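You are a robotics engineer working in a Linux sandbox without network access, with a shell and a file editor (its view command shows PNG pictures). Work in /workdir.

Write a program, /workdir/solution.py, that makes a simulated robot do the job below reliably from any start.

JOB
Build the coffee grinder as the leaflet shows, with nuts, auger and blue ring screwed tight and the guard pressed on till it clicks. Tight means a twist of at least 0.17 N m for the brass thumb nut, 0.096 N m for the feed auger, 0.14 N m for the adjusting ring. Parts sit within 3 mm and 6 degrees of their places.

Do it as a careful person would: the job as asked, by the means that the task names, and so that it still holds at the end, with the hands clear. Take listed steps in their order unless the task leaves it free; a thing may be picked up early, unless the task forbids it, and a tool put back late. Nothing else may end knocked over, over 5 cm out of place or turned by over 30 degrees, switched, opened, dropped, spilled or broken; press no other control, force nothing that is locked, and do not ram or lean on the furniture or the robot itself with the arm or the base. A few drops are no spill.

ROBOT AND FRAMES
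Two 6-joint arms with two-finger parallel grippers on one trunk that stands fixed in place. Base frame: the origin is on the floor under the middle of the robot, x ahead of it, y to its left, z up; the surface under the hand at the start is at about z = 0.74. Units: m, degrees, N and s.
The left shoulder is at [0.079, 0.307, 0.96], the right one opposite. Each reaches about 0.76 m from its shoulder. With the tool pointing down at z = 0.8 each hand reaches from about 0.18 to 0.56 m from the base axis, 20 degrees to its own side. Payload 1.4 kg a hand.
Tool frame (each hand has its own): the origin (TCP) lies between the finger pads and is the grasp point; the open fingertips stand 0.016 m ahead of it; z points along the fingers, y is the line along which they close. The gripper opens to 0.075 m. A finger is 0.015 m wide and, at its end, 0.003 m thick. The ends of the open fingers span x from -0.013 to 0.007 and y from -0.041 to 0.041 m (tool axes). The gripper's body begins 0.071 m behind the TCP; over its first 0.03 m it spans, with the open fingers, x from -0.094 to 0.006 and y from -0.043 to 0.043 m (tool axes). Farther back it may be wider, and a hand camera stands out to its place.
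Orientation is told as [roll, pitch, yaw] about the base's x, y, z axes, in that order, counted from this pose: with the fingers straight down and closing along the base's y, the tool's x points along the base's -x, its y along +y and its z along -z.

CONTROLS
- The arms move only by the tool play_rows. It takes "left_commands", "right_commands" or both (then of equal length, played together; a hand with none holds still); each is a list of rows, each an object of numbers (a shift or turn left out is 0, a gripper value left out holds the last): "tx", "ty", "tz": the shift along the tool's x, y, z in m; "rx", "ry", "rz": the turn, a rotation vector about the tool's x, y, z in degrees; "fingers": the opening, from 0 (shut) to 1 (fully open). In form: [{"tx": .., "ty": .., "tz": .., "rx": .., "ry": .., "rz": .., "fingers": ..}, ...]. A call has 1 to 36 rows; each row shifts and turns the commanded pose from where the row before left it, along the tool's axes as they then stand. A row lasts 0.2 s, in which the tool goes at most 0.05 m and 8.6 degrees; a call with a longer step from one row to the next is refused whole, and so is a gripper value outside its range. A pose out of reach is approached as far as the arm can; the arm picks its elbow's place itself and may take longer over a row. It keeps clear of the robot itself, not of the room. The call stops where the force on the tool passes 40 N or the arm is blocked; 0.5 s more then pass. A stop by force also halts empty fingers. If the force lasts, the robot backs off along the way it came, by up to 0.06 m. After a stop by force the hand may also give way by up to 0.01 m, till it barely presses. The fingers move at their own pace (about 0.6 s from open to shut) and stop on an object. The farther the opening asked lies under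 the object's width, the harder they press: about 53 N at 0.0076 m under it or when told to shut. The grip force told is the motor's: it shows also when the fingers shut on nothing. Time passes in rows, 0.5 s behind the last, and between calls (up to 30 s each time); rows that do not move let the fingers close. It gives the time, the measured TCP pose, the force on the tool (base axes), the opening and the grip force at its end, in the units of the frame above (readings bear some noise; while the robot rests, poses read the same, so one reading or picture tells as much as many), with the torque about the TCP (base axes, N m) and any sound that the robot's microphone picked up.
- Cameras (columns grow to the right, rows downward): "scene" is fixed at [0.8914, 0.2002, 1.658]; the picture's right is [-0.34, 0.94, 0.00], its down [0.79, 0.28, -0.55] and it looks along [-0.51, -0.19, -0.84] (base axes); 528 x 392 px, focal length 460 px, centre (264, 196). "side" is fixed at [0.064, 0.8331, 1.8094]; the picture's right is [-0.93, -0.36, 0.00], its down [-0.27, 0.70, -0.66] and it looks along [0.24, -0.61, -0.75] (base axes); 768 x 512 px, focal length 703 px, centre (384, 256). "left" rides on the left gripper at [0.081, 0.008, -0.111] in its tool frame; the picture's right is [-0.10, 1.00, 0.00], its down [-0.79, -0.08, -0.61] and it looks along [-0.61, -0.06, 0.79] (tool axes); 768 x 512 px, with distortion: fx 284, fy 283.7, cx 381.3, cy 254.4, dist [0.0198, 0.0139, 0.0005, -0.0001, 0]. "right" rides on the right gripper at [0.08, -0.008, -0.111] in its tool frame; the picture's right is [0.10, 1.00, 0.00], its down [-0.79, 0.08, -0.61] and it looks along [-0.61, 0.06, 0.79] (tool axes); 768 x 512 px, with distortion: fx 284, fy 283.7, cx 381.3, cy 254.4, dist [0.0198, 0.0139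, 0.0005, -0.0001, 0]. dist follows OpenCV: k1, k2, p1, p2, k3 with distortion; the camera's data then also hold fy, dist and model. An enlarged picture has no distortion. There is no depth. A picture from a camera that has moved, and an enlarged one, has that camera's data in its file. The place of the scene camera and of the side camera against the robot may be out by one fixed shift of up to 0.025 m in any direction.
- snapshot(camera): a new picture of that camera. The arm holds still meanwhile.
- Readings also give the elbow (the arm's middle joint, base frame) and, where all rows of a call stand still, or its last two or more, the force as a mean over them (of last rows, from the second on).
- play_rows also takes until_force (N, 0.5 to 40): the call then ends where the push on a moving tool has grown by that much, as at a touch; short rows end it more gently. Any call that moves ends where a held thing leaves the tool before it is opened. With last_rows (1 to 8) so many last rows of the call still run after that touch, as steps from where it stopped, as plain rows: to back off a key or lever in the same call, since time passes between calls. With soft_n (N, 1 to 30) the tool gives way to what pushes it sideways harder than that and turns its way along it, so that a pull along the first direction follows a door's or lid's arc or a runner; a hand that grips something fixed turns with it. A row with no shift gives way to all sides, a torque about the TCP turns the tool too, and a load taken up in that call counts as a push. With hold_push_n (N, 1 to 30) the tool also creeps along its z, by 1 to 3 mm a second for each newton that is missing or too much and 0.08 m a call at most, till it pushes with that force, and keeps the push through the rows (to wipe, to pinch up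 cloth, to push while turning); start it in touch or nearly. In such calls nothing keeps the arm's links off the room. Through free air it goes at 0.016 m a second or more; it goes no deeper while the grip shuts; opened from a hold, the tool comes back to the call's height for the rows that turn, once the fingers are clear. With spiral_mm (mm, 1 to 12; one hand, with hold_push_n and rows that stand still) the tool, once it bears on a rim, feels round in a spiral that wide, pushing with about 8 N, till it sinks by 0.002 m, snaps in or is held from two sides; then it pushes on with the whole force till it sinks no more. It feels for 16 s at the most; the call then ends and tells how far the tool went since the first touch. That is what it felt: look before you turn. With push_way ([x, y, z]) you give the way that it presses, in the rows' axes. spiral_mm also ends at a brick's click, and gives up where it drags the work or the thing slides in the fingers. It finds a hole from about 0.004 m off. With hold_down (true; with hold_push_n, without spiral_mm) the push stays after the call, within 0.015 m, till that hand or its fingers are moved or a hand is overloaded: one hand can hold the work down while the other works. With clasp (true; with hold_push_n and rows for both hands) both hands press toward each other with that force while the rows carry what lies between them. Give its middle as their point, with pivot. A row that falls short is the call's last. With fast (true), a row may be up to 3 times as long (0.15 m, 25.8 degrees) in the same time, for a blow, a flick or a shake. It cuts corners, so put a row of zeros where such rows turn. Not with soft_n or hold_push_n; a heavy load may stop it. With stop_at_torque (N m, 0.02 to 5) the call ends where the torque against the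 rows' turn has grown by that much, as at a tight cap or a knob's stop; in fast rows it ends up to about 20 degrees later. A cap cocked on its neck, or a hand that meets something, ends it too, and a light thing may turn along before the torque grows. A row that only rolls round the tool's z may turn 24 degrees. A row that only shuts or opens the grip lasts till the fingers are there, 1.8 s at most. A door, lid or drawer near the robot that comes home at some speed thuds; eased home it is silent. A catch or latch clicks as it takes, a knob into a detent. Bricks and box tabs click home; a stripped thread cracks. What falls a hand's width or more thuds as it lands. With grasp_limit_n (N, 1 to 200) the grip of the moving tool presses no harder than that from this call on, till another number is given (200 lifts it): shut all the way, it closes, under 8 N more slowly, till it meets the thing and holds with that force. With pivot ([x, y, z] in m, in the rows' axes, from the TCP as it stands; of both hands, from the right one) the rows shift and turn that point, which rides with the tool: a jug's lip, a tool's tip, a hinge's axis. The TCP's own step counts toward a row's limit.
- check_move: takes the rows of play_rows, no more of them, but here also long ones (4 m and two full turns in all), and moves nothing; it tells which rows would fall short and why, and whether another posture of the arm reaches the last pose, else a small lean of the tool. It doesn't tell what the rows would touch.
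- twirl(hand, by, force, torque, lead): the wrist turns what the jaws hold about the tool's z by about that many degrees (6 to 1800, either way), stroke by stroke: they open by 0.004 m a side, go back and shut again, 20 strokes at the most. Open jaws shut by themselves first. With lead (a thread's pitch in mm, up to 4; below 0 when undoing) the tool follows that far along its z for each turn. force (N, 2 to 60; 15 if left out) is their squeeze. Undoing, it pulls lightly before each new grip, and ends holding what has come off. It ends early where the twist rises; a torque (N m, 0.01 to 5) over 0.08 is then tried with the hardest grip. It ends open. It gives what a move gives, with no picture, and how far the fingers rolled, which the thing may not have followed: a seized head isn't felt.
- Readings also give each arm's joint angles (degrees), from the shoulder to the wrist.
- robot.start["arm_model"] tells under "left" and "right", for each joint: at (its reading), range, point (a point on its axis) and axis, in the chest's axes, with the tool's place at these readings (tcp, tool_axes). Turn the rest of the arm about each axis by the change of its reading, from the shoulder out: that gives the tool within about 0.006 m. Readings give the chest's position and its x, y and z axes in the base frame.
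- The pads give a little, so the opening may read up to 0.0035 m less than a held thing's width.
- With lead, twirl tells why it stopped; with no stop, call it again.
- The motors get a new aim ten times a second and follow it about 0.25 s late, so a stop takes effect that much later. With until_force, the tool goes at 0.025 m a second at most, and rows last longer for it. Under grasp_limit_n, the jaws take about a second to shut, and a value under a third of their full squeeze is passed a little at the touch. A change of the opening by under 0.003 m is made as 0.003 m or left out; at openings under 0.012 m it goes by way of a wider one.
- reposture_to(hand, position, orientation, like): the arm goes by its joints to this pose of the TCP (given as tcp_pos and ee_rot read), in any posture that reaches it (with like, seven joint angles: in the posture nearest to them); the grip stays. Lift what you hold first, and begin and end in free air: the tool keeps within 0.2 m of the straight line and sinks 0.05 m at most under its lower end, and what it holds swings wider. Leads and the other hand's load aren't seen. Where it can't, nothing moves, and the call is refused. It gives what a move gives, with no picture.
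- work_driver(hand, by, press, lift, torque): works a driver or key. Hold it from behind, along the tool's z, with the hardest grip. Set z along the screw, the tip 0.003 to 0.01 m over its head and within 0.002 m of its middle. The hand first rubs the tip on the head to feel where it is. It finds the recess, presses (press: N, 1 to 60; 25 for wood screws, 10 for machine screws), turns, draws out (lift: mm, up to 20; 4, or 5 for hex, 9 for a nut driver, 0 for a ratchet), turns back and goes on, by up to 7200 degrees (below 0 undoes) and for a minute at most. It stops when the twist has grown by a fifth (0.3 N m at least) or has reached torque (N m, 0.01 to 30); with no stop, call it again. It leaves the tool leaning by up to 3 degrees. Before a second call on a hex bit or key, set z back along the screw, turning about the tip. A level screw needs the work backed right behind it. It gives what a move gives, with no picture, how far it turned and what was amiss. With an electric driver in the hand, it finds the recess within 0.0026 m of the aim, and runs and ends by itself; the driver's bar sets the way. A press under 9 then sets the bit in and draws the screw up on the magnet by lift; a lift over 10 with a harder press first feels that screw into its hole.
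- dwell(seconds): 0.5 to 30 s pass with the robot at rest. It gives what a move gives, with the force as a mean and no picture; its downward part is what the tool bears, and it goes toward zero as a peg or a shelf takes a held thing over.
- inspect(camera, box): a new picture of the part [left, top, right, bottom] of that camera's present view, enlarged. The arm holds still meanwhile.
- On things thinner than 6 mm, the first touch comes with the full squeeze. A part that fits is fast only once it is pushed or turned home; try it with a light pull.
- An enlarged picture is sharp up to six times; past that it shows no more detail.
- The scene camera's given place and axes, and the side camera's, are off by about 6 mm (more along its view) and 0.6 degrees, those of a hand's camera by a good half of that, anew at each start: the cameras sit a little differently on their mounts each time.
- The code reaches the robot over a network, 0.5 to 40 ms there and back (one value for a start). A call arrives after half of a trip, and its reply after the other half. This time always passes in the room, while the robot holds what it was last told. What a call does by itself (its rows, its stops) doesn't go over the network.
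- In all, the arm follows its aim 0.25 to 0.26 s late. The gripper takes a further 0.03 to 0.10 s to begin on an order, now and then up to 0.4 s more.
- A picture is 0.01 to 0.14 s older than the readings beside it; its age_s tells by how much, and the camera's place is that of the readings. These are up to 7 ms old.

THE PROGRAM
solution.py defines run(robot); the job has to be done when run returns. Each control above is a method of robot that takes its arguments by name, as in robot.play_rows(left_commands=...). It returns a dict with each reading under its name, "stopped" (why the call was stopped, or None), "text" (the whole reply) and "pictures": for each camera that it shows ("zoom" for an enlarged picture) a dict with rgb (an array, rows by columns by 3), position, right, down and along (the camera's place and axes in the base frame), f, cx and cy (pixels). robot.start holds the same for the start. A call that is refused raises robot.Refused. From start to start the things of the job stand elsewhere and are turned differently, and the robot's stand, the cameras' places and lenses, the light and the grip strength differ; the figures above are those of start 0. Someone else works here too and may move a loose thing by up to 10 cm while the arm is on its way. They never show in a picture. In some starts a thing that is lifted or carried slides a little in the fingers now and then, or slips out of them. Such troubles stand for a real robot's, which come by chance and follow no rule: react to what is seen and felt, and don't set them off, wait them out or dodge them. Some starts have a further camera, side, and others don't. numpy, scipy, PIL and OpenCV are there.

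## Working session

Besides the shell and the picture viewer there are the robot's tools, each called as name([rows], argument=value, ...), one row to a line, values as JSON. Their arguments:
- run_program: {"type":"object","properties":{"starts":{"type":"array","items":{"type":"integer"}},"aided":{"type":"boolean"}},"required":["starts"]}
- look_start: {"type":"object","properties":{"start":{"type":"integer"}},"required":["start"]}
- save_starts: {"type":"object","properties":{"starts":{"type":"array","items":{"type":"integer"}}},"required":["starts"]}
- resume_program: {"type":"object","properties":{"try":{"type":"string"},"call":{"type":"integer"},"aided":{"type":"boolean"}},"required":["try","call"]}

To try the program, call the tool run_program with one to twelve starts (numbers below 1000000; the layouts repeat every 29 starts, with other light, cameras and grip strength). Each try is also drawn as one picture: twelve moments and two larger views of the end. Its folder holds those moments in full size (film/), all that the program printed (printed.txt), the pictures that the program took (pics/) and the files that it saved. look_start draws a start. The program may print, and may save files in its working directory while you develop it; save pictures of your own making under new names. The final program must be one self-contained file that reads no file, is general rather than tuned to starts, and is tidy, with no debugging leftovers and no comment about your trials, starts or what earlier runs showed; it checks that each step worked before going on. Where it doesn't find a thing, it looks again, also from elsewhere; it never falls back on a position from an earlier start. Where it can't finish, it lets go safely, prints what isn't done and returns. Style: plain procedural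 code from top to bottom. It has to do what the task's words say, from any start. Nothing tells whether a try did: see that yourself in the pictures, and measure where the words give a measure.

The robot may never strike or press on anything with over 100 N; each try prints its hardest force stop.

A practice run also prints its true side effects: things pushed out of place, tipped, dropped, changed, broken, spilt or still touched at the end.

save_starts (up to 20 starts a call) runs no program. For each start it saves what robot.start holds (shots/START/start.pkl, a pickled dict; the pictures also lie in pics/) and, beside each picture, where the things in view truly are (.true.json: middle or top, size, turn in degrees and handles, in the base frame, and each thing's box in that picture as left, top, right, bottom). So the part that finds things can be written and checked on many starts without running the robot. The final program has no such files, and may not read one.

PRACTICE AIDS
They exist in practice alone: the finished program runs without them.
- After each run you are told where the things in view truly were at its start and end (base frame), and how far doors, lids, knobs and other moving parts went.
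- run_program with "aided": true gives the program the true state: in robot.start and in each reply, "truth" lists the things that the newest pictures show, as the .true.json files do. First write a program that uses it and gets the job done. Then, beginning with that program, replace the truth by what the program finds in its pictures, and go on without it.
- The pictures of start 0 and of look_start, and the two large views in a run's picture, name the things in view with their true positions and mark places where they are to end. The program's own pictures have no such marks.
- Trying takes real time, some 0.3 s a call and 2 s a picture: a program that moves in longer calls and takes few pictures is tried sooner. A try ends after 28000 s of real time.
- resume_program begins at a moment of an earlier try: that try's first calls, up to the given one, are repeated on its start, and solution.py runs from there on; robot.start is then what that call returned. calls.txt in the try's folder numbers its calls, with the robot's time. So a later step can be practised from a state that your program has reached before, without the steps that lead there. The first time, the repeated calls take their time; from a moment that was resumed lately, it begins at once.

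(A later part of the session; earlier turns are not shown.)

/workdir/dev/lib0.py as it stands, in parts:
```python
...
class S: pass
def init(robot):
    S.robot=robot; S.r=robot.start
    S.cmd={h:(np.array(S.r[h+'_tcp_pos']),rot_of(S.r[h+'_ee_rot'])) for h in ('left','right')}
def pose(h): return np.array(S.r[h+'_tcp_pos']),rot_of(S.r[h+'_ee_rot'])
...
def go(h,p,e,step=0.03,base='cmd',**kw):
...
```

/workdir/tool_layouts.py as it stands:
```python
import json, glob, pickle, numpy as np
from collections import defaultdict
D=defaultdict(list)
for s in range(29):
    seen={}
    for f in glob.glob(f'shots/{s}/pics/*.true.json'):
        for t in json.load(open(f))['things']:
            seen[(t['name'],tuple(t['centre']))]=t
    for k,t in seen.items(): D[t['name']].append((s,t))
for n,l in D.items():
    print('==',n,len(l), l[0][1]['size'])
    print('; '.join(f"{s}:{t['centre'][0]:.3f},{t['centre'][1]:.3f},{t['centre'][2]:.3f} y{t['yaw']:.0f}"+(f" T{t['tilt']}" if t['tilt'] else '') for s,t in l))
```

```bash
cd /workdir; cat > dev/kin0.py <<'EOF'
import numpy as np, pickle
from scipy.spatial.transform import Rotation as Rot
R0=np.diag([-1.,1,-1])
def rot_of(e): return Rot.from_euler('xyz',e,degrees=True).as_matrix()@R0
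def rodr(a,t):
    K=np.array([[0,-a[2],a[1]],[a[2],0,-a[0]],[-a[1],a[0],0]])
    return np.eye(3)+np.sin(t)*K+(1-np.cos(t))*K@K
IDX=[0,1,3,4,5,6]
class Arm:
    def __init__(s,m,chest):
        s.at=np.radians(m['at'])[IDX]; s.rng=np.radians(m['range'])[IDX]
        s.pt=np.array(m['point'])[IDX]+chest; s.ax=np.array(m['axis'])[IDX]; s.ax/=np.linalg.norm(s.ax,axis=1)[:,None]
        s.tcp=np.array(m['tcp'])+chest; s.R=np.array(m['tool_axes']).T
    def fk(s,q):
        R=np.eye(3);t=np.zeros(3);P=[];A=[]
        for i in range(6):
            P.append(R@s.pt[i]+t);A.append(R@s.ax[i])
            Ri=rodr(s.ax[i],q[i]-s.at[i]); t=R@(s.pt[i]-Ri@s.pt[i])+t; R=R@Ri
        p=R@s.tcp+t
        P=np.array(P);A=np.array(A)
        J=np.vstack([np.cross(A,p-P).T,A.T])
        return p,R@s.R,J,P
    def ik(s,p,R,q=None,lim=True):
        q=s.at.copy() if q is None else q.copy()
        for it in range(60):
            pp,RR,J,_=s.fk(q)
            e=np.r_[p-pp,0.2*Rot.from_matrix(R@RR.T).as_rotvec()]
            if np.linalg.norm(e)<1e-5: break
            J=J*np.r_[1,1,1,.2,.2,.2][:,None]
            dq=np.linalg.solve(J.T@J+1e-5*np.eye(6),J.T@e)
            q+=dq*min(1,0.3/np.abs(dq).max())
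            if lim:q=np.clip(q,s.rng[:,0],s.rng[:,1])
        return q,np.linalg.norm(e)
if __name__=='__main__':
    s=pickle.load(open('shots/0/start.pkl','rb'))
    a=Arm(s['arm_model']['right'],np.array(s['chest position']))
    print('dist',np.linalg.norm(np.diff(np.vstack([a.pt,a.tcp]),axis=0),axis=1))
    np.set_printoptions(precision=1,suppress=True)
    for z in (0.75,0.78,0.8,0.85,0.9,0.95,1.0):
        out=[]
        for pitch in (0,10,20,30,45,60):
            ok=[];q=None
            for r in np.arange(0.1,0.8,0.01):
                q,e=a.ik(np.array([0.06+r,-0.3,z]),rot_of([0,-pitch,0]),None,lim=False)
                if e<1e-4 and np.all(q>a.rng[:,0]) and np.all(q<a.rng[:,1]): ok.append(r)
            out.append(f'p{pitch}: {min(ok):.2f}-{max(ok):.2f}' if ok else f'p{pitch}: none')
        print(z,out)
    for r in (0.3,0.4,0.45,0.5):
        print(r,np.degrees(a.ik(np.array([0.06+r,-0.3,0.8]),rot_of([0,0,0]),None,lim=False)[0]))
EOF
python3 dev/kin0.py; ls runs/004_start0/pics
```

```text
dist [0.04554361 0.2639957  0.25230547 0.08391621 0.05298943 0.13823075]
0.75 ['p0: 0.10-0.49', 'p10: 0.10-0.53', 'p20: 0.15-0.57', 'p30: 0.19-0.61', 'p45: 0.25-0.67', 'p60: 0.33-0.71']
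0.78 ['p0: 0.10-0.48', 'p10: 0.10-0.53', 'p20: 0.13-0.57', 'p30: 0.18-0.61', 'p45: 0.25-0.67', 'p60: 0.29-0.72']
0.8 ['p0: 0.10-0.48', 'p10: 0.10-0.52', 'p20: 0.10-0.57', 'p30: 0.16-0.61', 'p45: 0.24-0.67', 'p60: 0.30-0.72']
0.85 ['p0: 0.10-0.47', 'p10: 0.10-0.51', 'p20: 0.10-0.56', 'p30: 0.10-0.60', 'p45: 0.14-0.66', 'p60: 0.28-0.72']
0.9 ['p0: 0.10-0.45', 'p10: 0.10-0.50', 'p20: 0.10-0.54', 'p30: 0.10-0.58', 'p45: 0.12-0.65', 'p60: 0.18-0.71']
0.95 ['p0: 0.10-0.41', 'p10: 0.10-0.47', 'p20: 0.10-0.52', 'p30: 0.10-0.56', 'p45: 0.10-0.63', 'p60: 0.16-0.70']
1.0 ['p0: 0.10-0.35', 'p10: 0.10-0.43', 'p20: 0.10-0.49', 'p30: 0.10-0.54', 'p45: 0.10-0.61', 'p60: 0.11-0.68']
0.3 [  0.   27.9 113.2  38.8  90.    0. ]
0.4 [ 0.  46.9 80.4 52.7 90.   0. ]
0.45 [ 0.  59.5 56.6 63.9 90.   0. ]
0.5 [ 0.  84.7  6.8 88.3 90.   0. ]
000_left.json
000_left.png
000_right.json
000_right.png
000_scene.json
000_scene.png
000_side.json
000_side.png
004_right.json
004_right.png
006_right.json
006_right.png
009_right.json
009_right.png
010_side.json
010_side.png
```

View /workdir/runs/004_start0/pics/009_right.png

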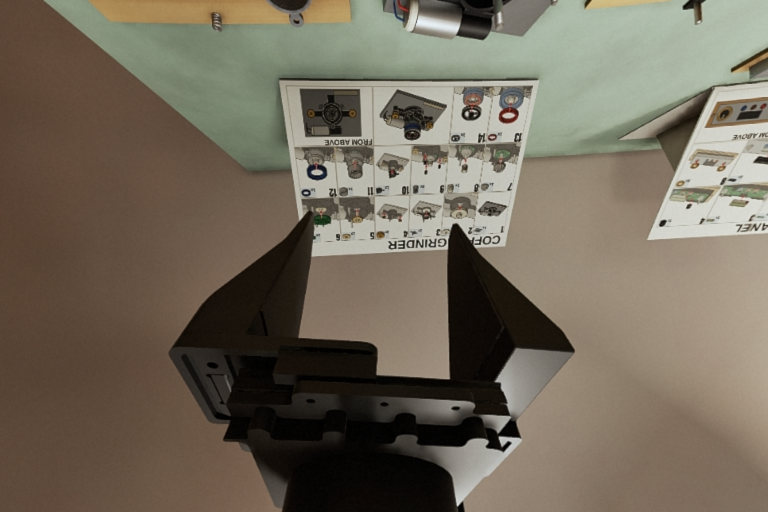

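```bash
cd /workdir; cat dev/lib0.py > solution.py; cat >> solution.py <<'EOF'
def run(robot):
    init(robot)
    r=go('right',[0.52,-0.08,1.02],[0,-50,0])
    r=robot.snapshot(camera='right')
    p=r['pictures']['right']
    for b in ([255,60,560,263],[270,50,410,143],[340,50,480,143],[430,50,570,143],[270,120,410,213],[350,120,490,213],[430,120,570,213],[280,170,420,263],[410,170,550,263]):
        robot.inspect(camera='right',box=b)
EOF
```

```text
(no output)
```

resume_program(try="004_start0", call=9)

```text
start 0: the program ran to its end; ended at 8 s after 11 calls; force stops 0; side effects: none; picture: runs/005_start0/film.png
truly, at the start (base frame, m): grinder base middle [0.524, 0.005, 0.779], turned -103.0 degrees; drive gear middle [0.329, 0.128, 0.755], turned 47.0 degrees; grinding chamber middle [0.521, 0.24, 0.772], turned -90.0 degrees; felt washer middle [0.431, 0.18, 0.757], turned -90.0 degrees; paddle wheel middle [0.421, 0.26, 0.759], turned -90.0 degrees; cone burr middle [0.308, 0.252, 0.757], turned 65.0 degrees; short spring middle [0.307, -0.367, 0.755], turned -58.0 degrees; short spring middle [0.386, -0.335, 0.755], turned 170.0 degrees; short spring middle [0.576, -0.291, 0.755], turned -106.0 degrees; burr carrier middle [0.536, -0.2, 0.759], turned -90.0 degrees; ring burr middle [0.402, 0.374, 0.76], turned -159.0 degrees; hopper gasket middle [0.416, -0.29, 0.753], turned -90.0 degrees; brass thumb nut middle [0.336, -0.145, 0.755], turned 131.0 degrees; brass thumb nut middle [0.285, -0.42, 0.747], turned 51.0 degrees; feed auger middle [0.489, 0.429, 0.749], turned -169.0 degrees; adjusting ring middle [0.437, -0.216, 0.756], turned -179.0 degrees
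truly, at the end (base frame, m): grinder base middle [0.524, 0.005, 0.779], turned -103.0 degrees; drive gear middle [0.329, 0.128, 0.755], turned 47.0 degrees; grinding chamber middle [0.521, 0.24, 0.772], turned -90.0 degrees; felt washer middle [0.431, 0.18, 0.757], turned -90.0 degrees; paddle wheel middle [0.421, 0.26, 0.759], turned -90.0 degrees; cone burr middle [0.308, 0.252, 0.757], turned 65.0 degrees; short spring middle [0.576, -0.291, 0.755], turned -106.0 degrees; burr carrier middle [0.536, -0.2, 0.759], turned -90.0 degrees; ring burr middle [0.402, 0.374, 0.76], turned -159.0 degrees; hopper gasket middle [0.416, -0.29, 0.753], turned -90.0 degrees; brass thumb nut middle [0.336, -0.145, 0.755], turned 131.0 degrees; brass thumb nut middle [0.285, -0.42, 0.747], turned 51.0 degrees; feed auger middle [0.489, 0.429, 0.749], turned -169.0 degrees; adjusting ring middle [0.437, -0.216, 0.756], turned -179.0 degrees; finger guard middle [0.516, -0.356, 0.76], turned 46.0 degrees; grinder parts board middle [0.441, 0.275, 0.749], turned -90.0 degrees
go right [ 0.52 -0.08  1.02] [0, -50, 0] -> [0.5137, -0.0841, 1.0194] [0.1, -49.1, -0.7] [-2.3, -1.8, -1.6] None 7.3
```

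```bash
cd /workdir; ls runs/005_start0/pics; python3 -c "
import cv2,glob,numpy as np
f=sorted(glob.glob('runs/005_start0/pics/*zoom.png'))
im=[cv2.imread(x)[::-1,::-1] for x in f]
cv2.imwrite('pics/l0.png',im[0])
cv2.imwrite('pics/l1.png',np.vstack([np.hstack([im[8],im[7]]),np.hstack([im[6],im[4]])]))
cv2.imwrite('pics/l2.png',np.vstack([np.hstack([im[3],im[1]]),np.hstack([im[2],im[5]])]))
"
```

```text
011_side.json
011_side.png
013_right.json
013_right.png
014_zoom.json
014_zoom.png
015_zoom.json
015_zoom.png
016_zoom.json
016_zoom.png
017_zoom.json
017_zoom.png
018_zoom.json
018_zoom.png
019_zoom.json
019_zoom.png
020_zoom.json
020_zoom.png
021_zoom.json
021_zoom.png
022_zoom.json
022_zoom.png
```

View /workdir/pics/l1.png

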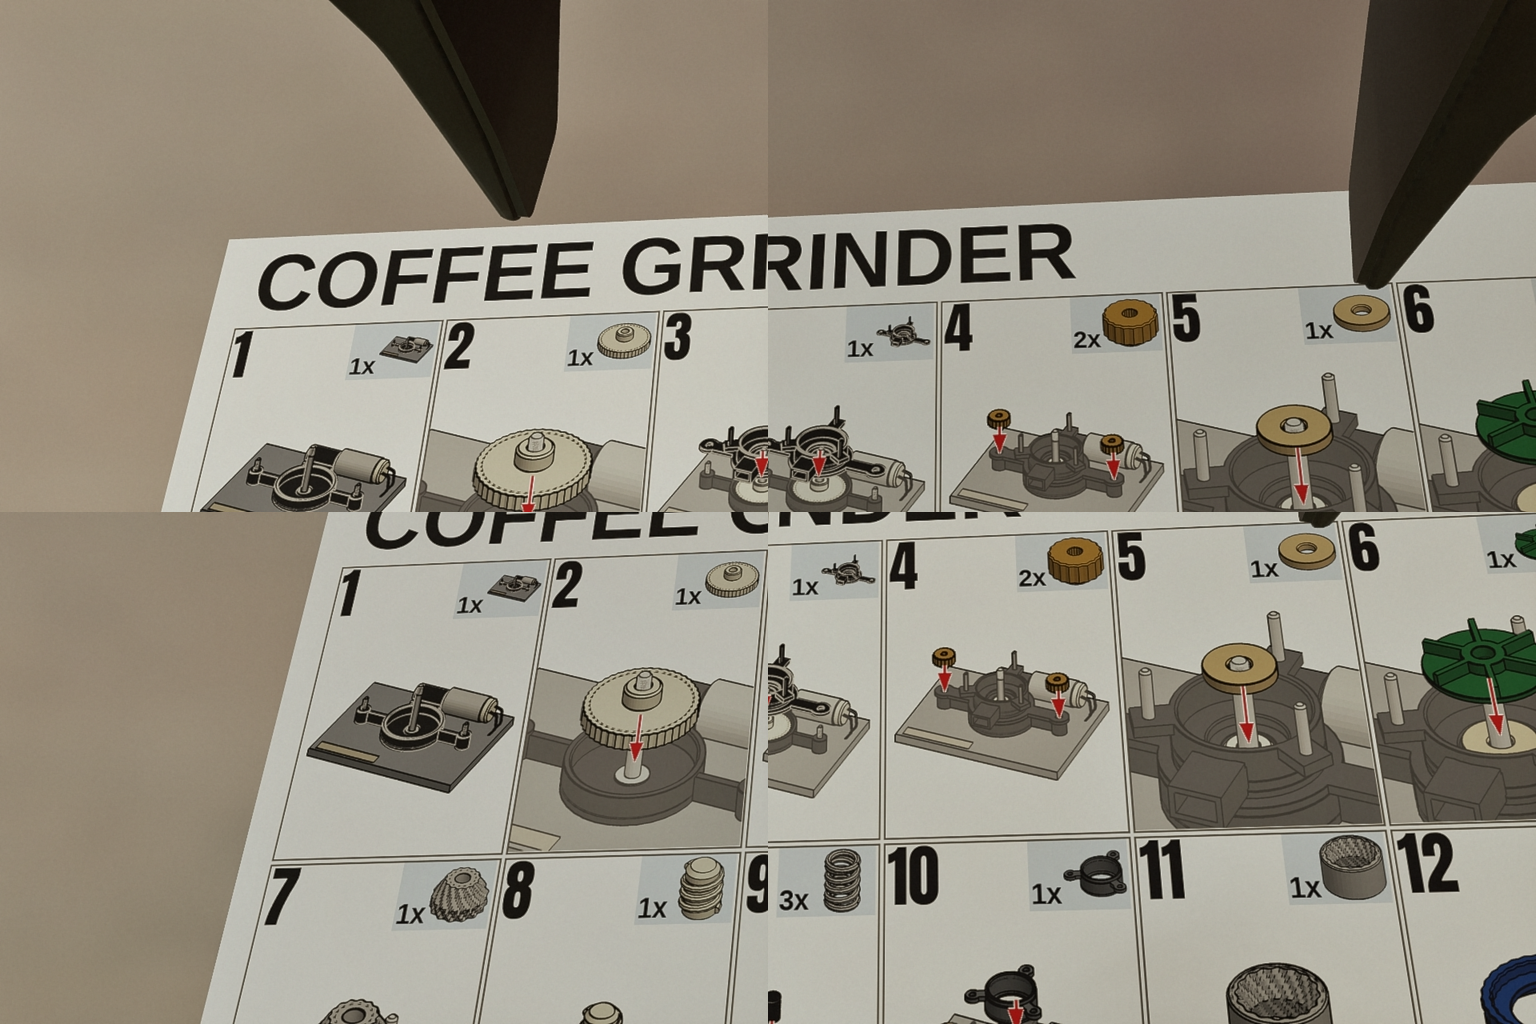

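View /workdir/pics/l2.png

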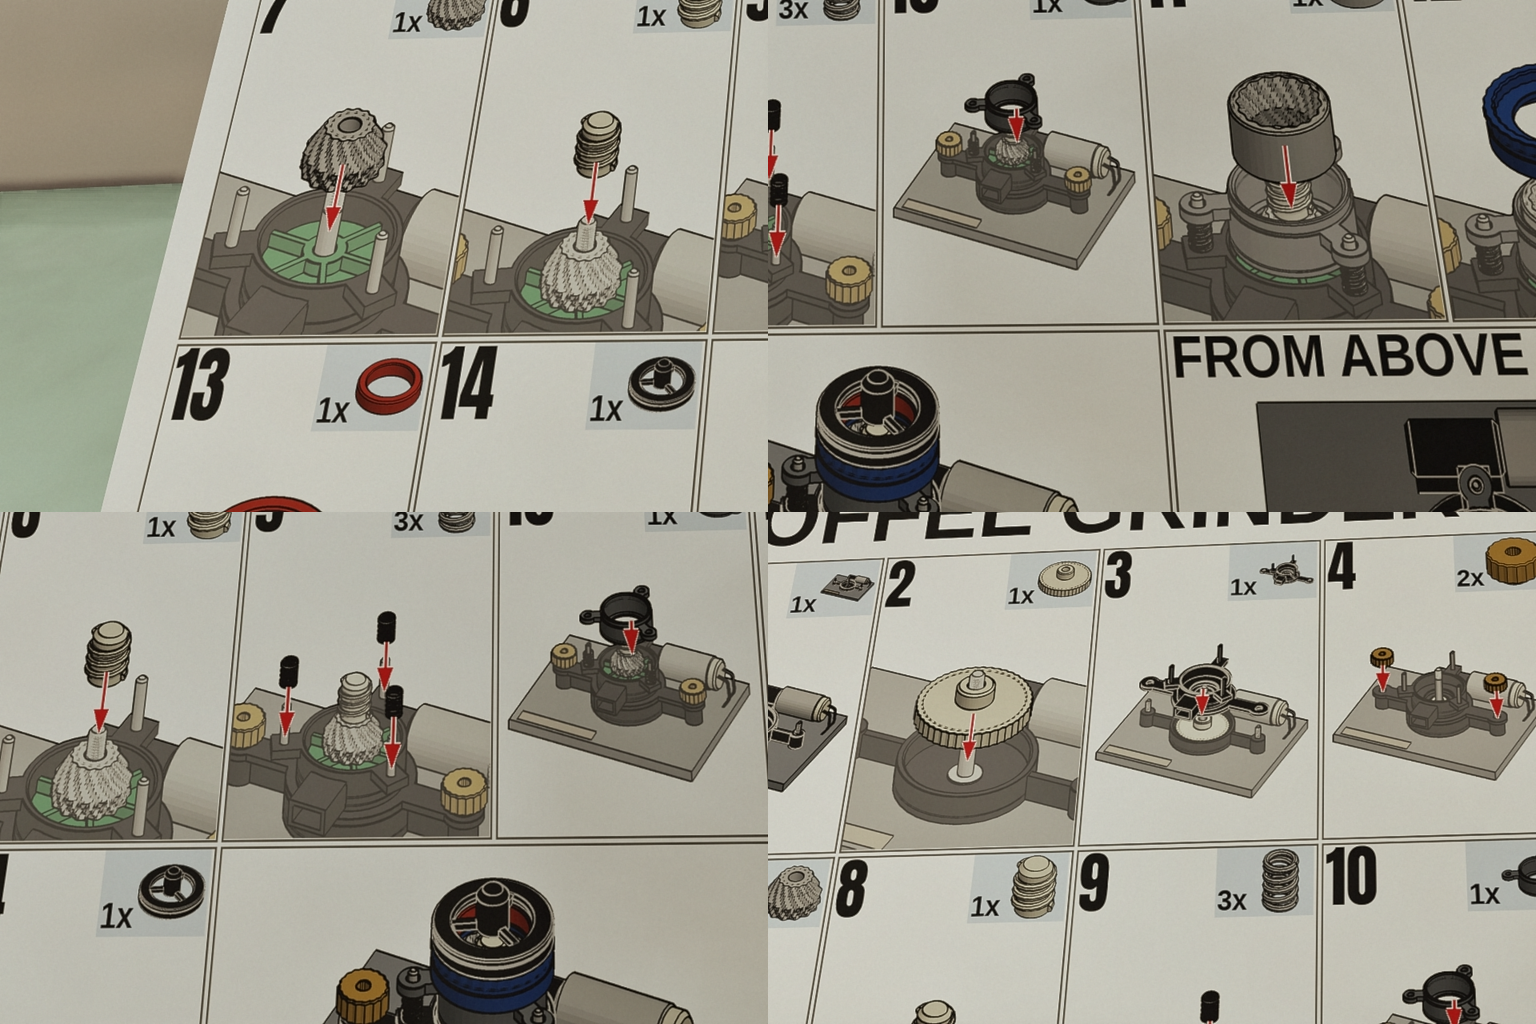

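```bash
cd /workdir
cat dev/lib0.py > solution.py; cat >> solution.py <<'EOF'
def step(h,d,n=1,extra=0,**kw):
    p0,R=pose(h)
    t=S.cmd[h][1].T@np.array(d,float)/n
    S.r=S.robot.play_rows(**{h+'_commands':[dict(tx=t[0],ty=t[1],tz=t[2])]*n+[{}]*extra},**kw)
    S.cmd[h]=(S.cmd[h][0]+d,S.cmd[h][1])
    p,_=pose(h)
    print('d',np.round(np.array(d)*1e3,1),'moved',np.round((p-p0)*1e3,1),'err',np.round((p-S.cmd[h][0])*1e3,1),S.r[h+'_ee_rot'],S.r[h+'_wrist_force'],S.r['clock'])
def run(robot):
    init(robot)
    t0=time.time()
    r=go('right',[0.40,-0.1,0.84],[0,0,30])
    for i in range(3): step('right',[0,0,0])
    step('right',[0,0,0],extra=10)
    for ax in range(3):
        for s in (1,-1):
            for i in range(7):
                d=np.zeros(3); d[ax]=s*0.001
                step('right',d)
    for i in range(3):
        S.r=robot.dwell(seconds=2); print(S.r['right_tcp_pos'])
    print(time.time()-t0)
EOF
```

```text
(no output)
```

run_program(starts=[0])

```text
start 0: the program ran to its end; ended at 46 s after 50 calls; force stops 0; side effects: none; picture: runs/006_start0/film.png
truly, at the start (base frame, m): grinder base middle [0.524, 0.005, 0.779], turned -103.0 degrees; drive gear middle [0.329, 0.128, 0.755], turned 47.0 degrees; grinding chamber middle [0.521, 0.24, 0.772], turned -90.0 degrees; felt washer middle [0.431, 0.18, 0.757], turned -90.0 degrees; paddle wheel middle [0.421, 0.26, 0.759], turned -90.0 degrees; cone burr middle [0.308, 0.252, 0.757], turned 65.0 degrees; short spring middle [0.307, -0.367, 0.755], turned -58.0 degrees; short spring middle [0.386, -0.335, 0.755], turned 170.0 degrees; short spring middle [0.576, -0.291, 0.755], turned -106.0 degrees; burr carrier middle [0.536, -0.2, 0.759], turned -90.0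 degrees; ring burr middle [0.402, 0.374, 0.76], turned -159.0 degrees; hopper gasket middle [0.416, -0.29, 0.753], turned -90.0 degrees; brass thumb nut middle [0.336, -0.145, 0.755], turned 131.0 degrees; brass thumb nut middle [0.285, -0.42, 0.747], turned 51.0 degrees; feed auger middle [0.489, 0.429, 0.749], turned -169.0 degrees; adjusting ring middle [0.437, -0.216, 0.756], turned -179.0 degrees
truly, at the end (base frame, m): grinder base middle [0.524, 0.005, 0.779], turned -103.0 degrees; drive gear middle [0.329, 0.128, 0.755], turned 47.0 degrees; grinding chamber middle [0.521, 0.24, 0.772], turned -90.0 degrees; felt washer middle [0.431, 0.18, 0.757], turned -90.0 degrees; paddle wheel middle [0.421, 0.26, 0.759], turned -90.0 degrees; cone burr middle [0.308, 0.252, 0.757], turned 65.0 degrees; short spring middle [0.576, -0.291, 0.755], turned -106.0 degrees; burr carrier middle [0.536, -0.2, 0.759], turned -90.0 degrees; ring burr middle [0.402, 0.374, 0.76], turned -159.0 degrees; hopper gasket middle [0.416, -0.29, 0.753], turned -90.0 degrees; brass thumb nut middle [0.336, -0.145, 0.755], turned 131.0 degrees; brass thumb nut middle [0.285, -0.42, 0.747], turned 51.0 degrees; feed auger middle [0.489, 0.429, 0.749], turned -169.0 degrees; adjusting ring middle [0.437, -0.216, 0.756], turned -179.0 degrees; finger guard middle [0.516, -0.356, 0.76], turned 46.0 degrees; grinder fittings board middle [0.441, -0.275, 0.747], turned -90.0 degrees
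] err [ 1.1 -0.8  0.7] [0.1, -0.1, 30.1] [0.4, 0.2, -0.4] 20.5
d [0. 1. 0.] moved [-0.3  0.8 -0.1] err [ 0.8 -1.   0.6] [0.1, -0.1, 30.2] [-1.2, -1.3, -0.9] 21.3
d [0. 1. 0.] moved [-0.2  0.5  0. ] err [ 0.6 -1.5  0.6] [0.1, -0.1, 30.2] [-0.1, -1.2, -0.4] 22.0
d [0. 1. 0.] moved [-0.8  1.1  0.4] err [-0.2 -1.4  1. ] [0.1, -0.1, 30.2] [-1.1, -0.3, 0.0] 22.8
d [ 0. -1.  0.] moved [0. 0. 0.] err [-0.2 -0.4  1. ] [0.1, -0.1, 30.2] [-0.6, -0.5, 0.3] 23.5
d [ 0. -1.  0.] moved [ 0.1 -0.2  0. ] err [-0.1  0.4  1. ] [0.1, -0.1, 30.2] [-0.1, 0.6, -0.4] 24.3
d [ 0. -1.  0.] moved [ 0.3 -0.2 -0.3] err [0.2 1.2 0.7] [0.1, -0.1, 30.1] [-0.3, -0.6, -0.4] 25.0
d [ 0. -1.  0.] moved [ 0.2 -0.8  0. ] err [0.4 1.4 0.7] [0.1, -0.1, 30.1] [0.4, -0.3, 0.6] 25.8
d [ 0. -1.  0.] moved [ 0.1 -0.2  0. ] err [0.5 2.2 0.7] [0.1, -0.1, 30.0] [0.3, -0.4, 0.8] 26.5
d [ 0. -1.  0.] moved [-1.3 -1.2 -1.1] err [-0.8  2.  -0.4] [0.1, 0.1, 30.0] [-0.2, 0.8, -0.1] 27.2
d [ 0. -1.  0.] moved [-0.5 -0.3 -0.4] err [-1.3  2.7 -0.8] [0.1, 0.2, 30.0] [1.1, 0.9, -1.1] 28.0
d [0. 0. 1.] moved [ 0.1 -0.1  0.1] err [-1.2  2.6 -1.7] [0.1, 0.2, 30.0] [-0.3, 0.0, -0.6] 28.7
d [0. 0. 1.] moved [ 0.2 -0.3  0. ] err [-1.   2.3 -2.7] [0.1, 0.2, 30.0] [0.3, 0.3, -0.1] 29.5
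d [0. 0. 1.] moved [-0.2  0.1  0.1] err [-1.2  2.4 -3.6] [0.1, 0.3, 30.0] [-0.2, 0.6, -0.3] 30.2
d [0. 0. 1.] moved [-0.2 -0.2  0. ] err [-1.4  2.2 -4.6] [0.1, 0.4, 30.0] [0.0, 0.3, 0.1] 31.0
d [0. 0. 1.] moved [ 0.  -0.1  0. ] err [-1.4  2.1 -5.6] [0.1, 0.4, 30.0] [0.3, -0.2, -0.7] 31.8
d [0. 0. 1.] moved [-0.8 -0.5  0.2] err [-2.2  1.6 -6.4] [0.1, 0.7, 29.9] [-0.6, 0.0, -0.6] 32.5
d [0. 0. 1.] moved [-0.3 -0.4  0.1] err [-2.5  1.2 -7.3] [0.1, 0.7, 29.9] [-0.5, -0.6, 0.1] 33.2
d [ 0.  0. -1.] moved [-0.2 -0.2  0.5] err [-2.7  1.  -5.8] [0.1, 0.8, 29.9] [0.8, 0.7, -0.9] 34.0
d [ 0.  0. -1.] moved [0.1 0.  0. ] err [-2.6  1.  -4.8] [0.1, 0.8, 29.9] [-0.2, 0.1, 0.0] 34.7
d [ 0.  0. -1.] moved [-0.1 -0.1  0.1] err [-2.7  0.9 -3.7] [0.1, 0.8, 29.9] [0.5, 0.7, 0.0] 35.5
d [ 0.  0. -1.] moved [0.2 0.  0. ] err [-2.5  0.9 -2.7] [0.1, 0.8, 29.9] [1.1, 0.6, 0.4] 36.2
d [ 0.  0. -1.] moved [0.2 0.2 0. ] err [-2.3  1.1 -1.7] [0.1, 0.7, 29.9] [0.6, 1.1, -0.8] 37.0
d [ 0.  0. -1.] moved [-0.1  0.3 -0.3] err [-2.4  1.4 -1. ] [0.1, 0.6, 29.9] [1.3, 0.6, 0.1] 37.7
d [ 0.  0. -1.] moved [ 0.5  0.3 -0.1] err [-1.9  1.7 -0.1] [0.1, 0.5, 29.9] [0.2, 0.5, -0.2] 38.5
[0.3981, -0.0984, 0.8399]
[0.3981, -0.0985, 0.8399]
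[0.3981, -0.0986, 0.8399]
54.64353656768799
```

```bash
cd /workdir; head -26 runs/006_start0/printed.txt
```

```text
go right [ 0.4  -0.1   0.84] [0, 0, 30] -> [0.3959, -0.1027, 0.843] [0.3, 0.3, 29.1] [-1.5, -1.3, -0.5] None 2.1
d [0. 0. 0.] moved [0.  0.  0.1] err [-4.1 -2.7  3.1] [0.2, 0.3, 29.1] [-1.4, -1.8, 0.3] 2.8
d [0. 0. 0.] moved [0.  0.1 0. ] err [-4.1 -2.6  3.1] [0.2, 0.3, 29.1] [-0.8, -0.5, -1.0] 3.6
d [0. 0. 0.] moved [0.1 0.  0. ] err [-4.  -2.6  3.1] [0.2, 0.3, 29.1] [-2.1, -0.8, 0.6] 4.3
d [0. 0. 0.] moved [0.1 0.2 0. ] err [-3.9 -2.4  3.1] [0.2, 0.3, 29.2] [-1.0, -0.8, 0.3] 7.1
d [1. 0. 0.] moved [ 1.9  1.  -0.3] err [-3.  -1.4  2.8] [0.2, 0.1, 29.2] [-1.0, -2.1, -0.2] 7.8
d [1. 0. 0.] moved [ 0.9  0.2 -0.1] err [-3.1 -1.2  2.7] [0.2, 0.1, 29.2] [-1.1, 0.3, -0.5] 8.6
d [1. 0. 0.] moved [ 1.4  0.5 -0.3] err [-2.7 -0.7  2.4] [0.2, 0.0, 29.3] [-1.6, -1.4, -1.0] 9.3
d [1. 0. 0.] moved [2.1 1.  0.4] err [-1.6  0.3  2.8] [0.3, -0.3, 29.3] [-1.9, -0.8, -0.6] 10.1
d [1. 0. 0.] moved [ 0.7  0.  -0.5] err [-1.9  0.3  2.3] [0.2, -0.3, 29.3] [-1.3, -1.1, -0.3] 10.8
d [1. 0. 0.] moved [1.7 0.7 0.2] err [-1.2  1.   2.5] [0.2, -0.5, 29.4] [-0.7, -1.1, -0.4] 11.6
d [1. 0. 0.] moved [ 0.4  0.  -0.5] err [-1.8  1.   2. ] [0.2, -0.5, 29.4] [-1.2, -1.0, 0.3] 12.3
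d [-1.  0.  0.] moved [0.  0.1 0.1] err [-0.8  1.1  2.1] [0.2, -0.5, 29.4] [-1.5, -0.4, -0.4] 13.1
d [-1.  0.  0.] moved [-0.3  0.5 -0.3] err [-0.1  1.6  1.8] [0.1, -0.4, 29.7] [-1.8, -0.4, 0.1] 13.8
d [-1.  0.  0.] moved [-0.2  0.1  0.2] err [0.7 1.7 2. ] [0.1, -0.4, 29.6] [-0.4, -1.7, -0.1] 14.5
d [-1.  0.  0.] moved [-0.1 -0.1  0. ] err [1.6 1.6 2. ] [0.1, -0.4, 29.6] [-0.6, -0.5, 0.1] 15.3
d [-1.  0.  0.] moved [-0.5  0.  -0.4] err [2.1 1.6 1.6] [0.1, -0.4, 29.7] [1.2, 0.0, 0.5] 16.0
d [-1.  0.  0.] moved [-1.4 -1.1 -0.7] err [1.7 0.5 0.9] [0.1, -0.2, 29.7] [1.9, 0.8, 0.5] 16.8
d [-1.  0.  0.] moved [-0.1 -0.1 -0.2] err [2.6 0.4 0.7] [0.1, -0.1, 29.7] [0.9, 0.1, -0.1] 17.5
d [0. 1. 0.] moved [-0.4  0.5  0. ] err [ 2.2 -0.1  0.7] [0.1, -0.1, 29.8] [0.3, 0.0, 0.4] 18.3
d [0. 1. 0.] moved [-0.6  1.5  0. ] err [1.6 0.4 0.7] [0.1, -0.1, 29.9] [-0.2, -0.1, 0.5] 19.0
d [0. 1. 0.] moved [0.  0.  0.1] err [ 1.6 -0.6  0.8] [0.1, -0.1, 29.9] [0.3, -0.2, 0.2] 19.8
d [0. 1. 0.] moved [-0.5  0.8 -0.1] err [ 1.1 -0.8  0.7] [0.1, -0.1, 30.1] [0.4, 0.2, -0.4] 20.5
d [0. 1. 0.] moved [-0.3  0.8 -0.1] err [ 0.8 -1.   0.6] [0.1, -0.1, 30.2] [-1.2, -1.3, -0.9] 21.3
d [0. 1. 0.] moved [-0.2  0.5  0. ] err [ 0.6 -1.5  0.6] [0.1, -0.1, 30.2] [-0.1, -1.2, -0.4] 22.0
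d [0. 1. 0.] moved [-0.8  1.1  0.4] err [-0.2 -1.4  1. ] [0.1, -0.1, 30.2] [-1.1, -0.3, 0.0] 22.8
```

```bash
cd /workdir; cat > dev/lib1.py <<'EOF'
import numpy as np, cv2, time, os, sys, pickle
from scipy.spatial.transform import Rotation as Rot
R0=np.diag([-1.,1,-1])
def rot_of(e): return Rot.from_euler('xyz',e,degrees=True).as_matrix()@R0
def eul_of(R): return Rot.from_matrix(R@R0).as_euler('xyz',degrees=True)
def rodr(a,t):
    K=np.array([[0,-a[2],a[1]],[a[2],0,-a[0]],[-a[1],a[0],0]])
    return np.eye(3)+np.sin(t)*K+(1-np.cos(t))*K@K
IDX=[0,1,3,4,5,6]
class Arm:
    def __init__(s,m,chest):
        s.at=np.radians(m['at'])[IDX]; s.rng=np.radians(m['range'])[IDX]
        s.pt=np.array(m['point'])[IDX]+chest; s.ax=np.array(m['axis'])[IDX]; s.ax/=np.linalg.norm(s.ax,axis=1)[:,None]
        s.tcp=np.array(m['tcp'])+chest; s.R=Rot.from_matrix(np.array(m['tool_axes']).T).as_matrix()
    def fk(s,q):
        R=np.eye(3);t=np.zeros(3);P=[];A=[]
        for i in range(6):
            P.append(R@s.pt[i]+t);A.append(R@s.ax[i])
            Ri=rodr(s.ax[i],q[i]-s.at[i]); t=R@(s.pt[i]-Ri@s.pt[i])+t; R=R@Ri
        p=R@s.tcp+t
        P=np.array(P);A=np.array(A)
        J=np.vstack([np.cross(A,p-P).T,A.T])
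        return p,R@s.R,J,P
    def ik(s,p,R,q=None,lim=False):
        q=s.at.copy() if q is None else q.copy()
        for it in range(60):
            pp,RR,J,_=s.fk(q)
            e=np.r_[p-pp,0.2*Rot.from_matrix(R@RR.T).as_rotvec()]
            if np.linalg.norm(e)<1e-6: break
            J=J*np.r_[1,1,1,.2,.2,.2][:,None]
            dq=np.linalg.solve(J.T@J+1e-5*np.eye(6),J.T@e)
            q+=dq*min(1,0.3/np.abs(dq).max())
            if lim:q=np.clip(q,s.rng[:,0],s.rng[:,1])
        return q,np.linalg.norm(e)
    def ok(s,p,R,m=3):
        q,e=s.ik(np.array(p,float),R)
        return e<1e-4 and np.all(q>s.rng[:,0]+np.radians(m)) and np.all(q<s.rng[:,1]-np.radians(m))
class S: pass
def init(robot,model=None):
    S.robot=robot; S.r=robot.start; S.log=[]
    S.cmd={h:(np.array(S.r[h+'_tcp_pos']),rot_of(S.r[h+'_ee_rot'])) for h in ('left','right')}
    m=model or robot.start['arm_model']
    S.model=m
    S.arm={h:Arm(m[h],np.array([0,0,.96])) for h in S.cmd}
def pose(h): return np.array(S.r[h+'_tcp_pos']),rot_of(S.r[h+'_ee_rot'])
def joints(h): return np.radians(S.r[h+'_joint angles'])[IDX]
def rows_of(p0,R_0,path):
    rows=[]
    for p,R in path:
        t=R_0.T@(p-p0); rv=Rot.from_matrix(R_0.T@R).as_rotvec(degrees=True)
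        rows.append(dict(zip(('tx','ty','tz','rx','ry','rz'),map(float,np.r_[t,rv])))); p0,R_0=p,R
    return rows
def line(p0,R_0,p1,R1,step=0.03,ang=8):
    rv=Rot.from_matrix(R_0.T@R1).as_rotvec()
    n=int(max(1,np.ceil(np.linalg.norm(p1-p0)/step),np.ceil(np.degrees(np.linalg.norm(rv))/ang)))
    return [(p0+(p1-p0)*k/n,R_0@Rot.from_rotvec(rv*k/n).as_matrix()) for k in range(1,n+1)]
def play(h,path,fingers=None,**kw):
    rows=rows_of(*S.cmd[h],path)
    if fingers is not None: rows[0]['fingers']=fingers
    for i in range(0,len(rows),36):
        S.r=S.robot.play_rows(**{h+'_commands':rows[i:i+36]},**kw)
    S.cmd[h]=path[-1]
    if any('out of reach' in k for k in S.r) or S.r['stopped']:
        print('!!',S.r['stopped'],[(k,v) for k,v in S.r.items() if 'out of reach' in k]); S.cmd[h]=pose(h)
    S.log.append(dict(kind='move',h=h,cmd=path[-1],r={k:v for k,v in S.r.items() if k not in('pictures','text')}))
    return S.r
def go(h,p,e,step=0.03,fingers=None,**kw):
    R=rot_of(e) if np.ndim(e)==1 else e
    return play(h,line(*S.cmd[h],np.array(p,float),R,step),fingers,**kw)
def snap(h,tag='',box=None):
    r=S.robot.snapshot(camera=h) if box is None else S.robot.inspect(camera=h,box=[int(b) for b in box])
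    pic=r['pictures'][h if box is None else 'zoom']
    S.log.append(dict(kind='pic',h=h,tag=tag,box=box,pic=pic,cmd=S.cmd.get(h),r={k:v for k,v in S.r.items() if k not in('pictures','text')}))
    return pic
def proj(pic,P):
    d=np.array(P)-pic['position']; z=d@pic['along']
    return np.stack([pic['cx']+pic['f']*(d@pic['right'])/z,pic['cy']+pic['f']*(d@pic['down'])/z],-1)
def save(): pickle.dump(dict(log=S.log,model=S.model),open('log.pkl','wb'))
EOF
cat dev/lib1.py > solution.py; cat >> solution.py <<'EOF'
def run(robot):
    init(robot)
    t0=time.time()
    base=[t for t in robot.start['truth'] if t['name']=='grinder base'][0]['centre']
    rng=np.random.default_rng(1)
    for h,sg in (('right',-1),('left',1)):
        home=S.cmd[h]
        o='left' if h=='right' else 'right'
        go(o,[0.25,-sg*0.45,0.95],[0,0,0])
        n=0
        while n<30:
            p=np.array([rng.uniform(0.28,0.55),sg*rng.uniform(-0.08,0.3),rng.uniform(0.87,0.97)])
            yaw=np.degrees(np.arctan2(base[1]-p[1],base[0]-p[0]))+rng.uniform(-30,30)
            R=rot_of([rng.uniform(-10,10),rng.uniform(-35,12),yaw])
            if not all(S.arm[h].ok(pp,RR,5) for pp,RR in line(*S.cmd[h],p,R)): continue
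            c=p+R@[0.08,0,-0.111]; al=R@[-.61,0,.79]; dn=R@[-.79,0,-.61]; d=np.array(base)-c
            v=(d@dn)/(d@al); u=(d@R[:,1])/(d@al)
            if not(-0.65<v<-0.2 and abs(u)<0.7): continue
            go(h,p,R); snap(h); n+=1
        go(h,[0.3,sg*0.2,0.93],[0,0,0])
    print(time.time()-t0,S.r['clock'])
    save()
EOF
```

```text
(no output)
```

run_program(starts=[0,8,23], aided=true)

```text
start 0: the program ran to its end; ended at 138 s after 124 calls; force stops 0; side effects: none; picture: runs/007_start0/film.png
truly, at the start (base frame, m): grinder base middle [0.524, 0.005, 0.779], turned -103.0 degrees; drive gear middle [0.329, 0.128, 0.755], turned 47.0 degrees; grinding chamber middle [0.521, 0.24, 0.772], turned -90.0 degrees; felt washer middle [0.431, 0.18, 0.757], turned -90.0 degrees; paddle wheel middle [0.421, 0.26, 0.759], turned -90.0 degrees; cone burr middle [0.308, 0.252, 0.757], turned 65.0 degrees; short spring middle [0.307, -0.367, 0.755], turned -58.0 degrees; short spring middle [0.386, -0.335, 0.755], turned 170.0 degrees; short spring middle [0.576, -0.291, 0.755], turned -106.0 degrees; burr carrier middle [0.536, -0.2, 0.759], turned -90.0 degrees; ring burr middle [0.402, 0.374, 0.76], turned -159.0 degrees; hopper gasket middle [0.416, -0.29, 0.753], turned -90.0 degrees; brass thumb nut middle [0.336, -0.145, 0.755], turned 131.0 degrees; brass thumb nut middle [0.285, -0.42, 0.747], turned 51.0 degrees; feed auger middle [0.489, 0.429, 0.749], turned -169.0 degrees; adjusting ring middle [0.437, -0.216, 0.756], turned -179.0 degrees
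truly, at the end (base frame, m): grinder base middle [0.524, 0.005, 0.779], turned -103.0 degrees; drive gear middle [0.329, 0.128, 0.755], turned 47.0 degrees; grinding chamber middle [0.521, 0.24, 0.772], turned -90.0 degrees; felt washer middle [0.431, 0.18, 0.757], turned -90.0 degrees; paddle wheel middle [0.421, 0.26, 0.759], turned -90.0 degrees; cone burr middle [0.308, 0.252, 0.757], turned 65.0 degrees; short spring middle [0.307, -0.367, 0.755], turned -58.0 degrees; short spring middle [0.386, -0.335, 0.755], turned 170.0 degrees; short spring middle [0.576, -0.291, 0.755], turned -106.0 degrees; burr carrier middle [0.536, -0.2, 0.759], turned -90.0 degrees; ring burr middle [0.402, 0.374, 0.76], turned -159.0 degrees; hopper gasket middle [0.416, -0.29, 0.753], turned -90.0 degrees; brass thumb nut middle [0.336, -0.145, 0.755], turned 131.0 degrees; brass thumb nut middle [0.285, -0.42, 0.747], turned 51.0 degrees; feed auger middle [0.489, 0.429, 0.749], turned -169.0 degrees; adjusting ring middle [0.437, -0.216, 0.756], turned -179.0 degrees
302.9691381454468 137.9

start 8: the program ran to its end; ended at 153 s after 124 calls; force stops 0; side effects: none; picture: runs/007_start8/film.png
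truly, at the start (base frame, m): grinder base middle [0.452, 0.056, 0.779], turned -1.0 degrees; drive gear middle [0.364, 0.177, 0.756], turned -175.0 degrees; grinding chamber middle [0.532, 0.285, 0.772], turned -89.0 degrees; felt washer middle [0.442, 0.224, 0.757], turned -89.0 degrees; paddle wheel middle [0.431, 0.304, 0.759], turned -89.0 degrees; cone burr middle [0.36, 0.449, 0.757], turned 177.0 degrees; short spring middle [0.5, -0.336, 0.755], turned 178.0 degrees; short spring middle [0.343, -0.272, 0.755], turned 88.0 degrees; short spring middle [0.291, -0.235, 0.755], turned -77.0 degrees; burr carrier middle [0.541, -0.158, 0.759], turned -101.0 degrees; ring burr middle [0.404, 0.368, 0.76], turned 5.0 degrees; hopper gasket middle [0.406, -0.223, 0.753], turned -101.0 degrees; brass thumb nut middle [0.398, -0.341, 0.755], turned -140.0 degrees; brass thumb nut middle [0.287, -0.096, 0.747], turned -31.0 degrees; feed auger middle [0.291, 0.24, 0.749], turned -100.0 degrees; adjusting ring middle [0.439, -0.124, 0.756], turned -23.0 degrees
truly, at the end (base frame, m): grinder base middle [0.452, 0.056, 0.779], turned -1.0 degrees; drive gear middle [0.364, 0.177, 0.756], turned -175.0 degrees; grinding chamber middle [0.532, 0.285, 0.772], turned -89.0 degrees; felt washer middle [0.442, 0.224, 0.757], turned -89.0 degrees; paddle wheel middle [0.431, 0.304, 0.759], turned -89.0 degrees; cone burr middle [0.36, 0.449, 0.757], turned 177.0 degrees; short spring middle [0.5, -0.336, 0.755], turned 178.0 degrees; short spring middle [0.343, -0.272, 0.755], turned 88.0 degrees; short spring middle [0.291, -0.235, 0.755], turned -77.0 degrees; burr carrier middle [0.541, -0.158, 0.759], turned -101.0 degrees; ring burr middle [0.404, 0.368, 0.76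], turned 5.0 degrees; hopper gasket middle [0.406, -0.223, 0.753], turned -101.0 degrees; brass thumb nut middle [0.398, -0.341, 0.755], turned -140.0 degrees; brass thumb nut middle [0.287, -0.096, 0.747], turned -31.0 degrees; feed auger middle [0.291, 0.24, 0.749], turned -100.0 degrees; adjusting ring middle [0.439, -0.124, 0.756], turned -23.0 degrees
327.4660313129425 153.3

start 23: the program ran to its end; ended at 142 s after 124 calls; force stops 0; side effects: none; picture: runs/007_start23/film.png
truly, at the start (base frame, m): grinder base middle [0.434, 0.003, 0.779], turned -9.0 degrees; drive gear middle [0.346, 0.166, 0.757], turned 112.0 degrees; grinding chamber middle [0.542, 0.232, 0.772], turned -111.0 degrees; felt washer middle [0.431, 0.18, 0.757], turned -90.0 degrees; paddle wheel middle [0.421, 0.26, 0.759], turned -90.0 degrees; cone burr middle [0.424, 0.391, 0.757], turned -175.0 degrees; short spring middle [0.285, -0.308, 0.747], turned 57.0 degrees; short spring middle [0.383, -0.205, 0.755], turned 48.0 degrees; short spring middle [0.426, -0.42, 0.755], turned 61.0 degrees; burr carrier middle [0.512, -0.202, 0.759], turned -83.0 degrees; ring burr middle [0.487, 0.364, 0.76], turned 98.0 degrees; hopper gasket middle [0.443, -0.284, 0.753], turned -175.0 degrees; brass thumb nut middle [0.362, -0.17, 0.755], turned -119.0 degrees; brass thumb nut middle [0.337, -0.271, 0.755], turned -123.0 degrees; feed auger middle [0.286, 0.24, 0.751], turned 163.0 degrees; adjusting ring middle [0.434, -0.213, 0.756], turned -85.0 degrees
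truly, at the end (base frame, m): grinder base middle [0.434, 0.003, 0.779], turned -9.0 degrees; drive gear middle [0.346, 0.166, 0.757], turned 112.0 degrees; grinding chamber middle [0.542, 0.232, 0.772], turned -111.0 degrees; felt washer middle [0.431, 0.18, 0.757], turned -90.0 degrees; paddle wheel middle [0.421, 0.26, 0.759], turned -90.0 degrees; cone burr middle [0.424, 0.391, 0.757], turned -175.0 degrees; short spring middle [0.285, -0.308, 0.747], turned 57.0 degrees; short spring middle [0.383, -0.205, 0.755], turned 48.0 degrees; short spring middle [0.426, -0.42, 0.755], turned 61.0 degrees; burr carrier middle [0.512, -0.202, 0.759], turned -83.0 degrees; ring burr middle [0.487, 0.364, 0.76], turned 98.0 degrees; hopper gasket middle [0.443, -0.284, 0.753], turned -175.0 degrees; brass thumb nut middle [0.362, -0.17, 0.755], turned -119.0 degrees; brass thumb nut middle [0.337, -0.271, 0.755], turned -123.0 degrees; feed auger middle [0.286, 0.24, 0.751], turned 163.0 degrees; adjusting ring middle [0.434, -0.213, 0.756], turned -85.0 degrees
313.60521268844604 142.3
```

```bash
cd /workdir; ls -la runs/007_start0 runs/007_start0/film | head -30; ls -l --time-style=full-iso runs/007*/log.pkl runs/007*/solution.py; python3 -c "
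import pickle,cv2,numpy as np
L=[e for e in pickle.load(open('runs/007_start0/log.pkl','rb'))['log'] if e['kind']=='pic']
im=[L[i]['pic']['rgb'][:,:,::-1] for i in (1,8,35,44)]
cv2.imwrite('pics/a.png',np.vstack([np.hstack(im[:2]),np.hstack(im[2:])]))
print({k:v for k,v in L[0]['pic'].items() if k!='rgb'})
"
```

```text
runs/007_start0:
total 71032
drwxr-xr-x 4 agent agent     4096 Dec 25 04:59 .
drwxr-xr-x 9 agent agent     4096 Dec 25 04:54 ..
-rw-r--r-- 1 agent agent     2462 Jan  1  1970 calls.txt
drwxr-xr-x 2 agent agent     4096 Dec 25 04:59 film
-rw-r--r-- 1 agent agent  1642809 Jan  1  1970 film.png
-rw-r--r-- 1 agent agent 71051384 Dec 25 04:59 log.pkl
drwxr-xr-x 2 agent agent     4096 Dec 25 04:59 pics
-rw-r--r-- 1 agent agent       24 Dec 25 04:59 printed.txt
-rw-r--r-- 1 agent agent     5022 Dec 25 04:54 solution.py

runs/007_start0/film:
total 3368
drwxr-xr-x 2 agent agent   4096 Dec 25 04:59 .
drwxr-xr-x 4 agent agent   4096 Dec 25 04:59 ..
-rw-r--r-- 1 agent agent 314903 Jan  1  1970 00_0s.png
-rw-r--r-- 1 agent agent 274929 Jan  1  1970 01_13s.png
-rw-r--r-- 1 agent agent 273769 Jan  1  1970 02_25s.png
-rw-r--r-- 1 agent agent 274583 Jan  1  1970 03_36s.png
-rw-r--r-- 1 agent agent 276366 Jan  1  1970 04_49s.png
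-rw-r--r-- 1 agent agent 273640 Jan  1  1970 05_60s.png
-rw-r--r-- 1 agent agent 284070 Jan  1  1970 06_73s.png
-rw-r--r-- 1 agent agent 282526 Jan  1  1970 07_87s.png
-rw-r--r-- 1 agent agent 280539 Jan  1  1970 08_99s.png
-rw-r--r-- 1 agent agent 278361 Jan  1  1970 09_112s.png
-rw-r--r-- 1 agent agent 282601 Jan  1  1970 10_124s.png
-rw-r--r-- 1 agent agent 325237 Jan  1  1970 11_138s.png
-rw-r--r-- 1 agent agent 71051384 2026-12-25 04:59:37.861711418 +0000 runs/007_start0/log.pkl
-rw-r--r-- 1 agent agent     5022 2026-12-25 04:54:32.461287112 +0000 runs/007_start0/solution.py
-rw-r--r-- 1 agent agent 71051059 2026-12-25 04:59:48.165711418 +0000 runs/007_start23/log.pkl
-rw-r--r-- 1 agent agent     5022 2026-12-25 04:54:33.242656930 +0000 runs/007_start23/solution.py
-rw-r--r-- 1 agent agent 71051059 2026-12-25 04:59:54.121711418 +0000 runs/007_start8/log.pkl
-rw-r--r-- 1 agent agent     5022 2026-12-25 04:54:25.274408014 +0000 runs/007_start8/solution.py
{'position': array([ 0.4941, -0.2785,  1.0234]), 'right': array([-0.9903,  0.1317, -0.0459]), 'down': array([0.0183, 0.4491, 0.8933]), 'along': array([ 0.1383,  0.8837, -0.4472]), 'f': 284.0, 'cx': 381.3, 'cy': 254.4, 'fy': 283.7, 'dist': array([ 0.0198,  0.0139,  0.0005, -0.0001,  0.    ]), 'model': 'radial', 'age_s': 0.049}
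```

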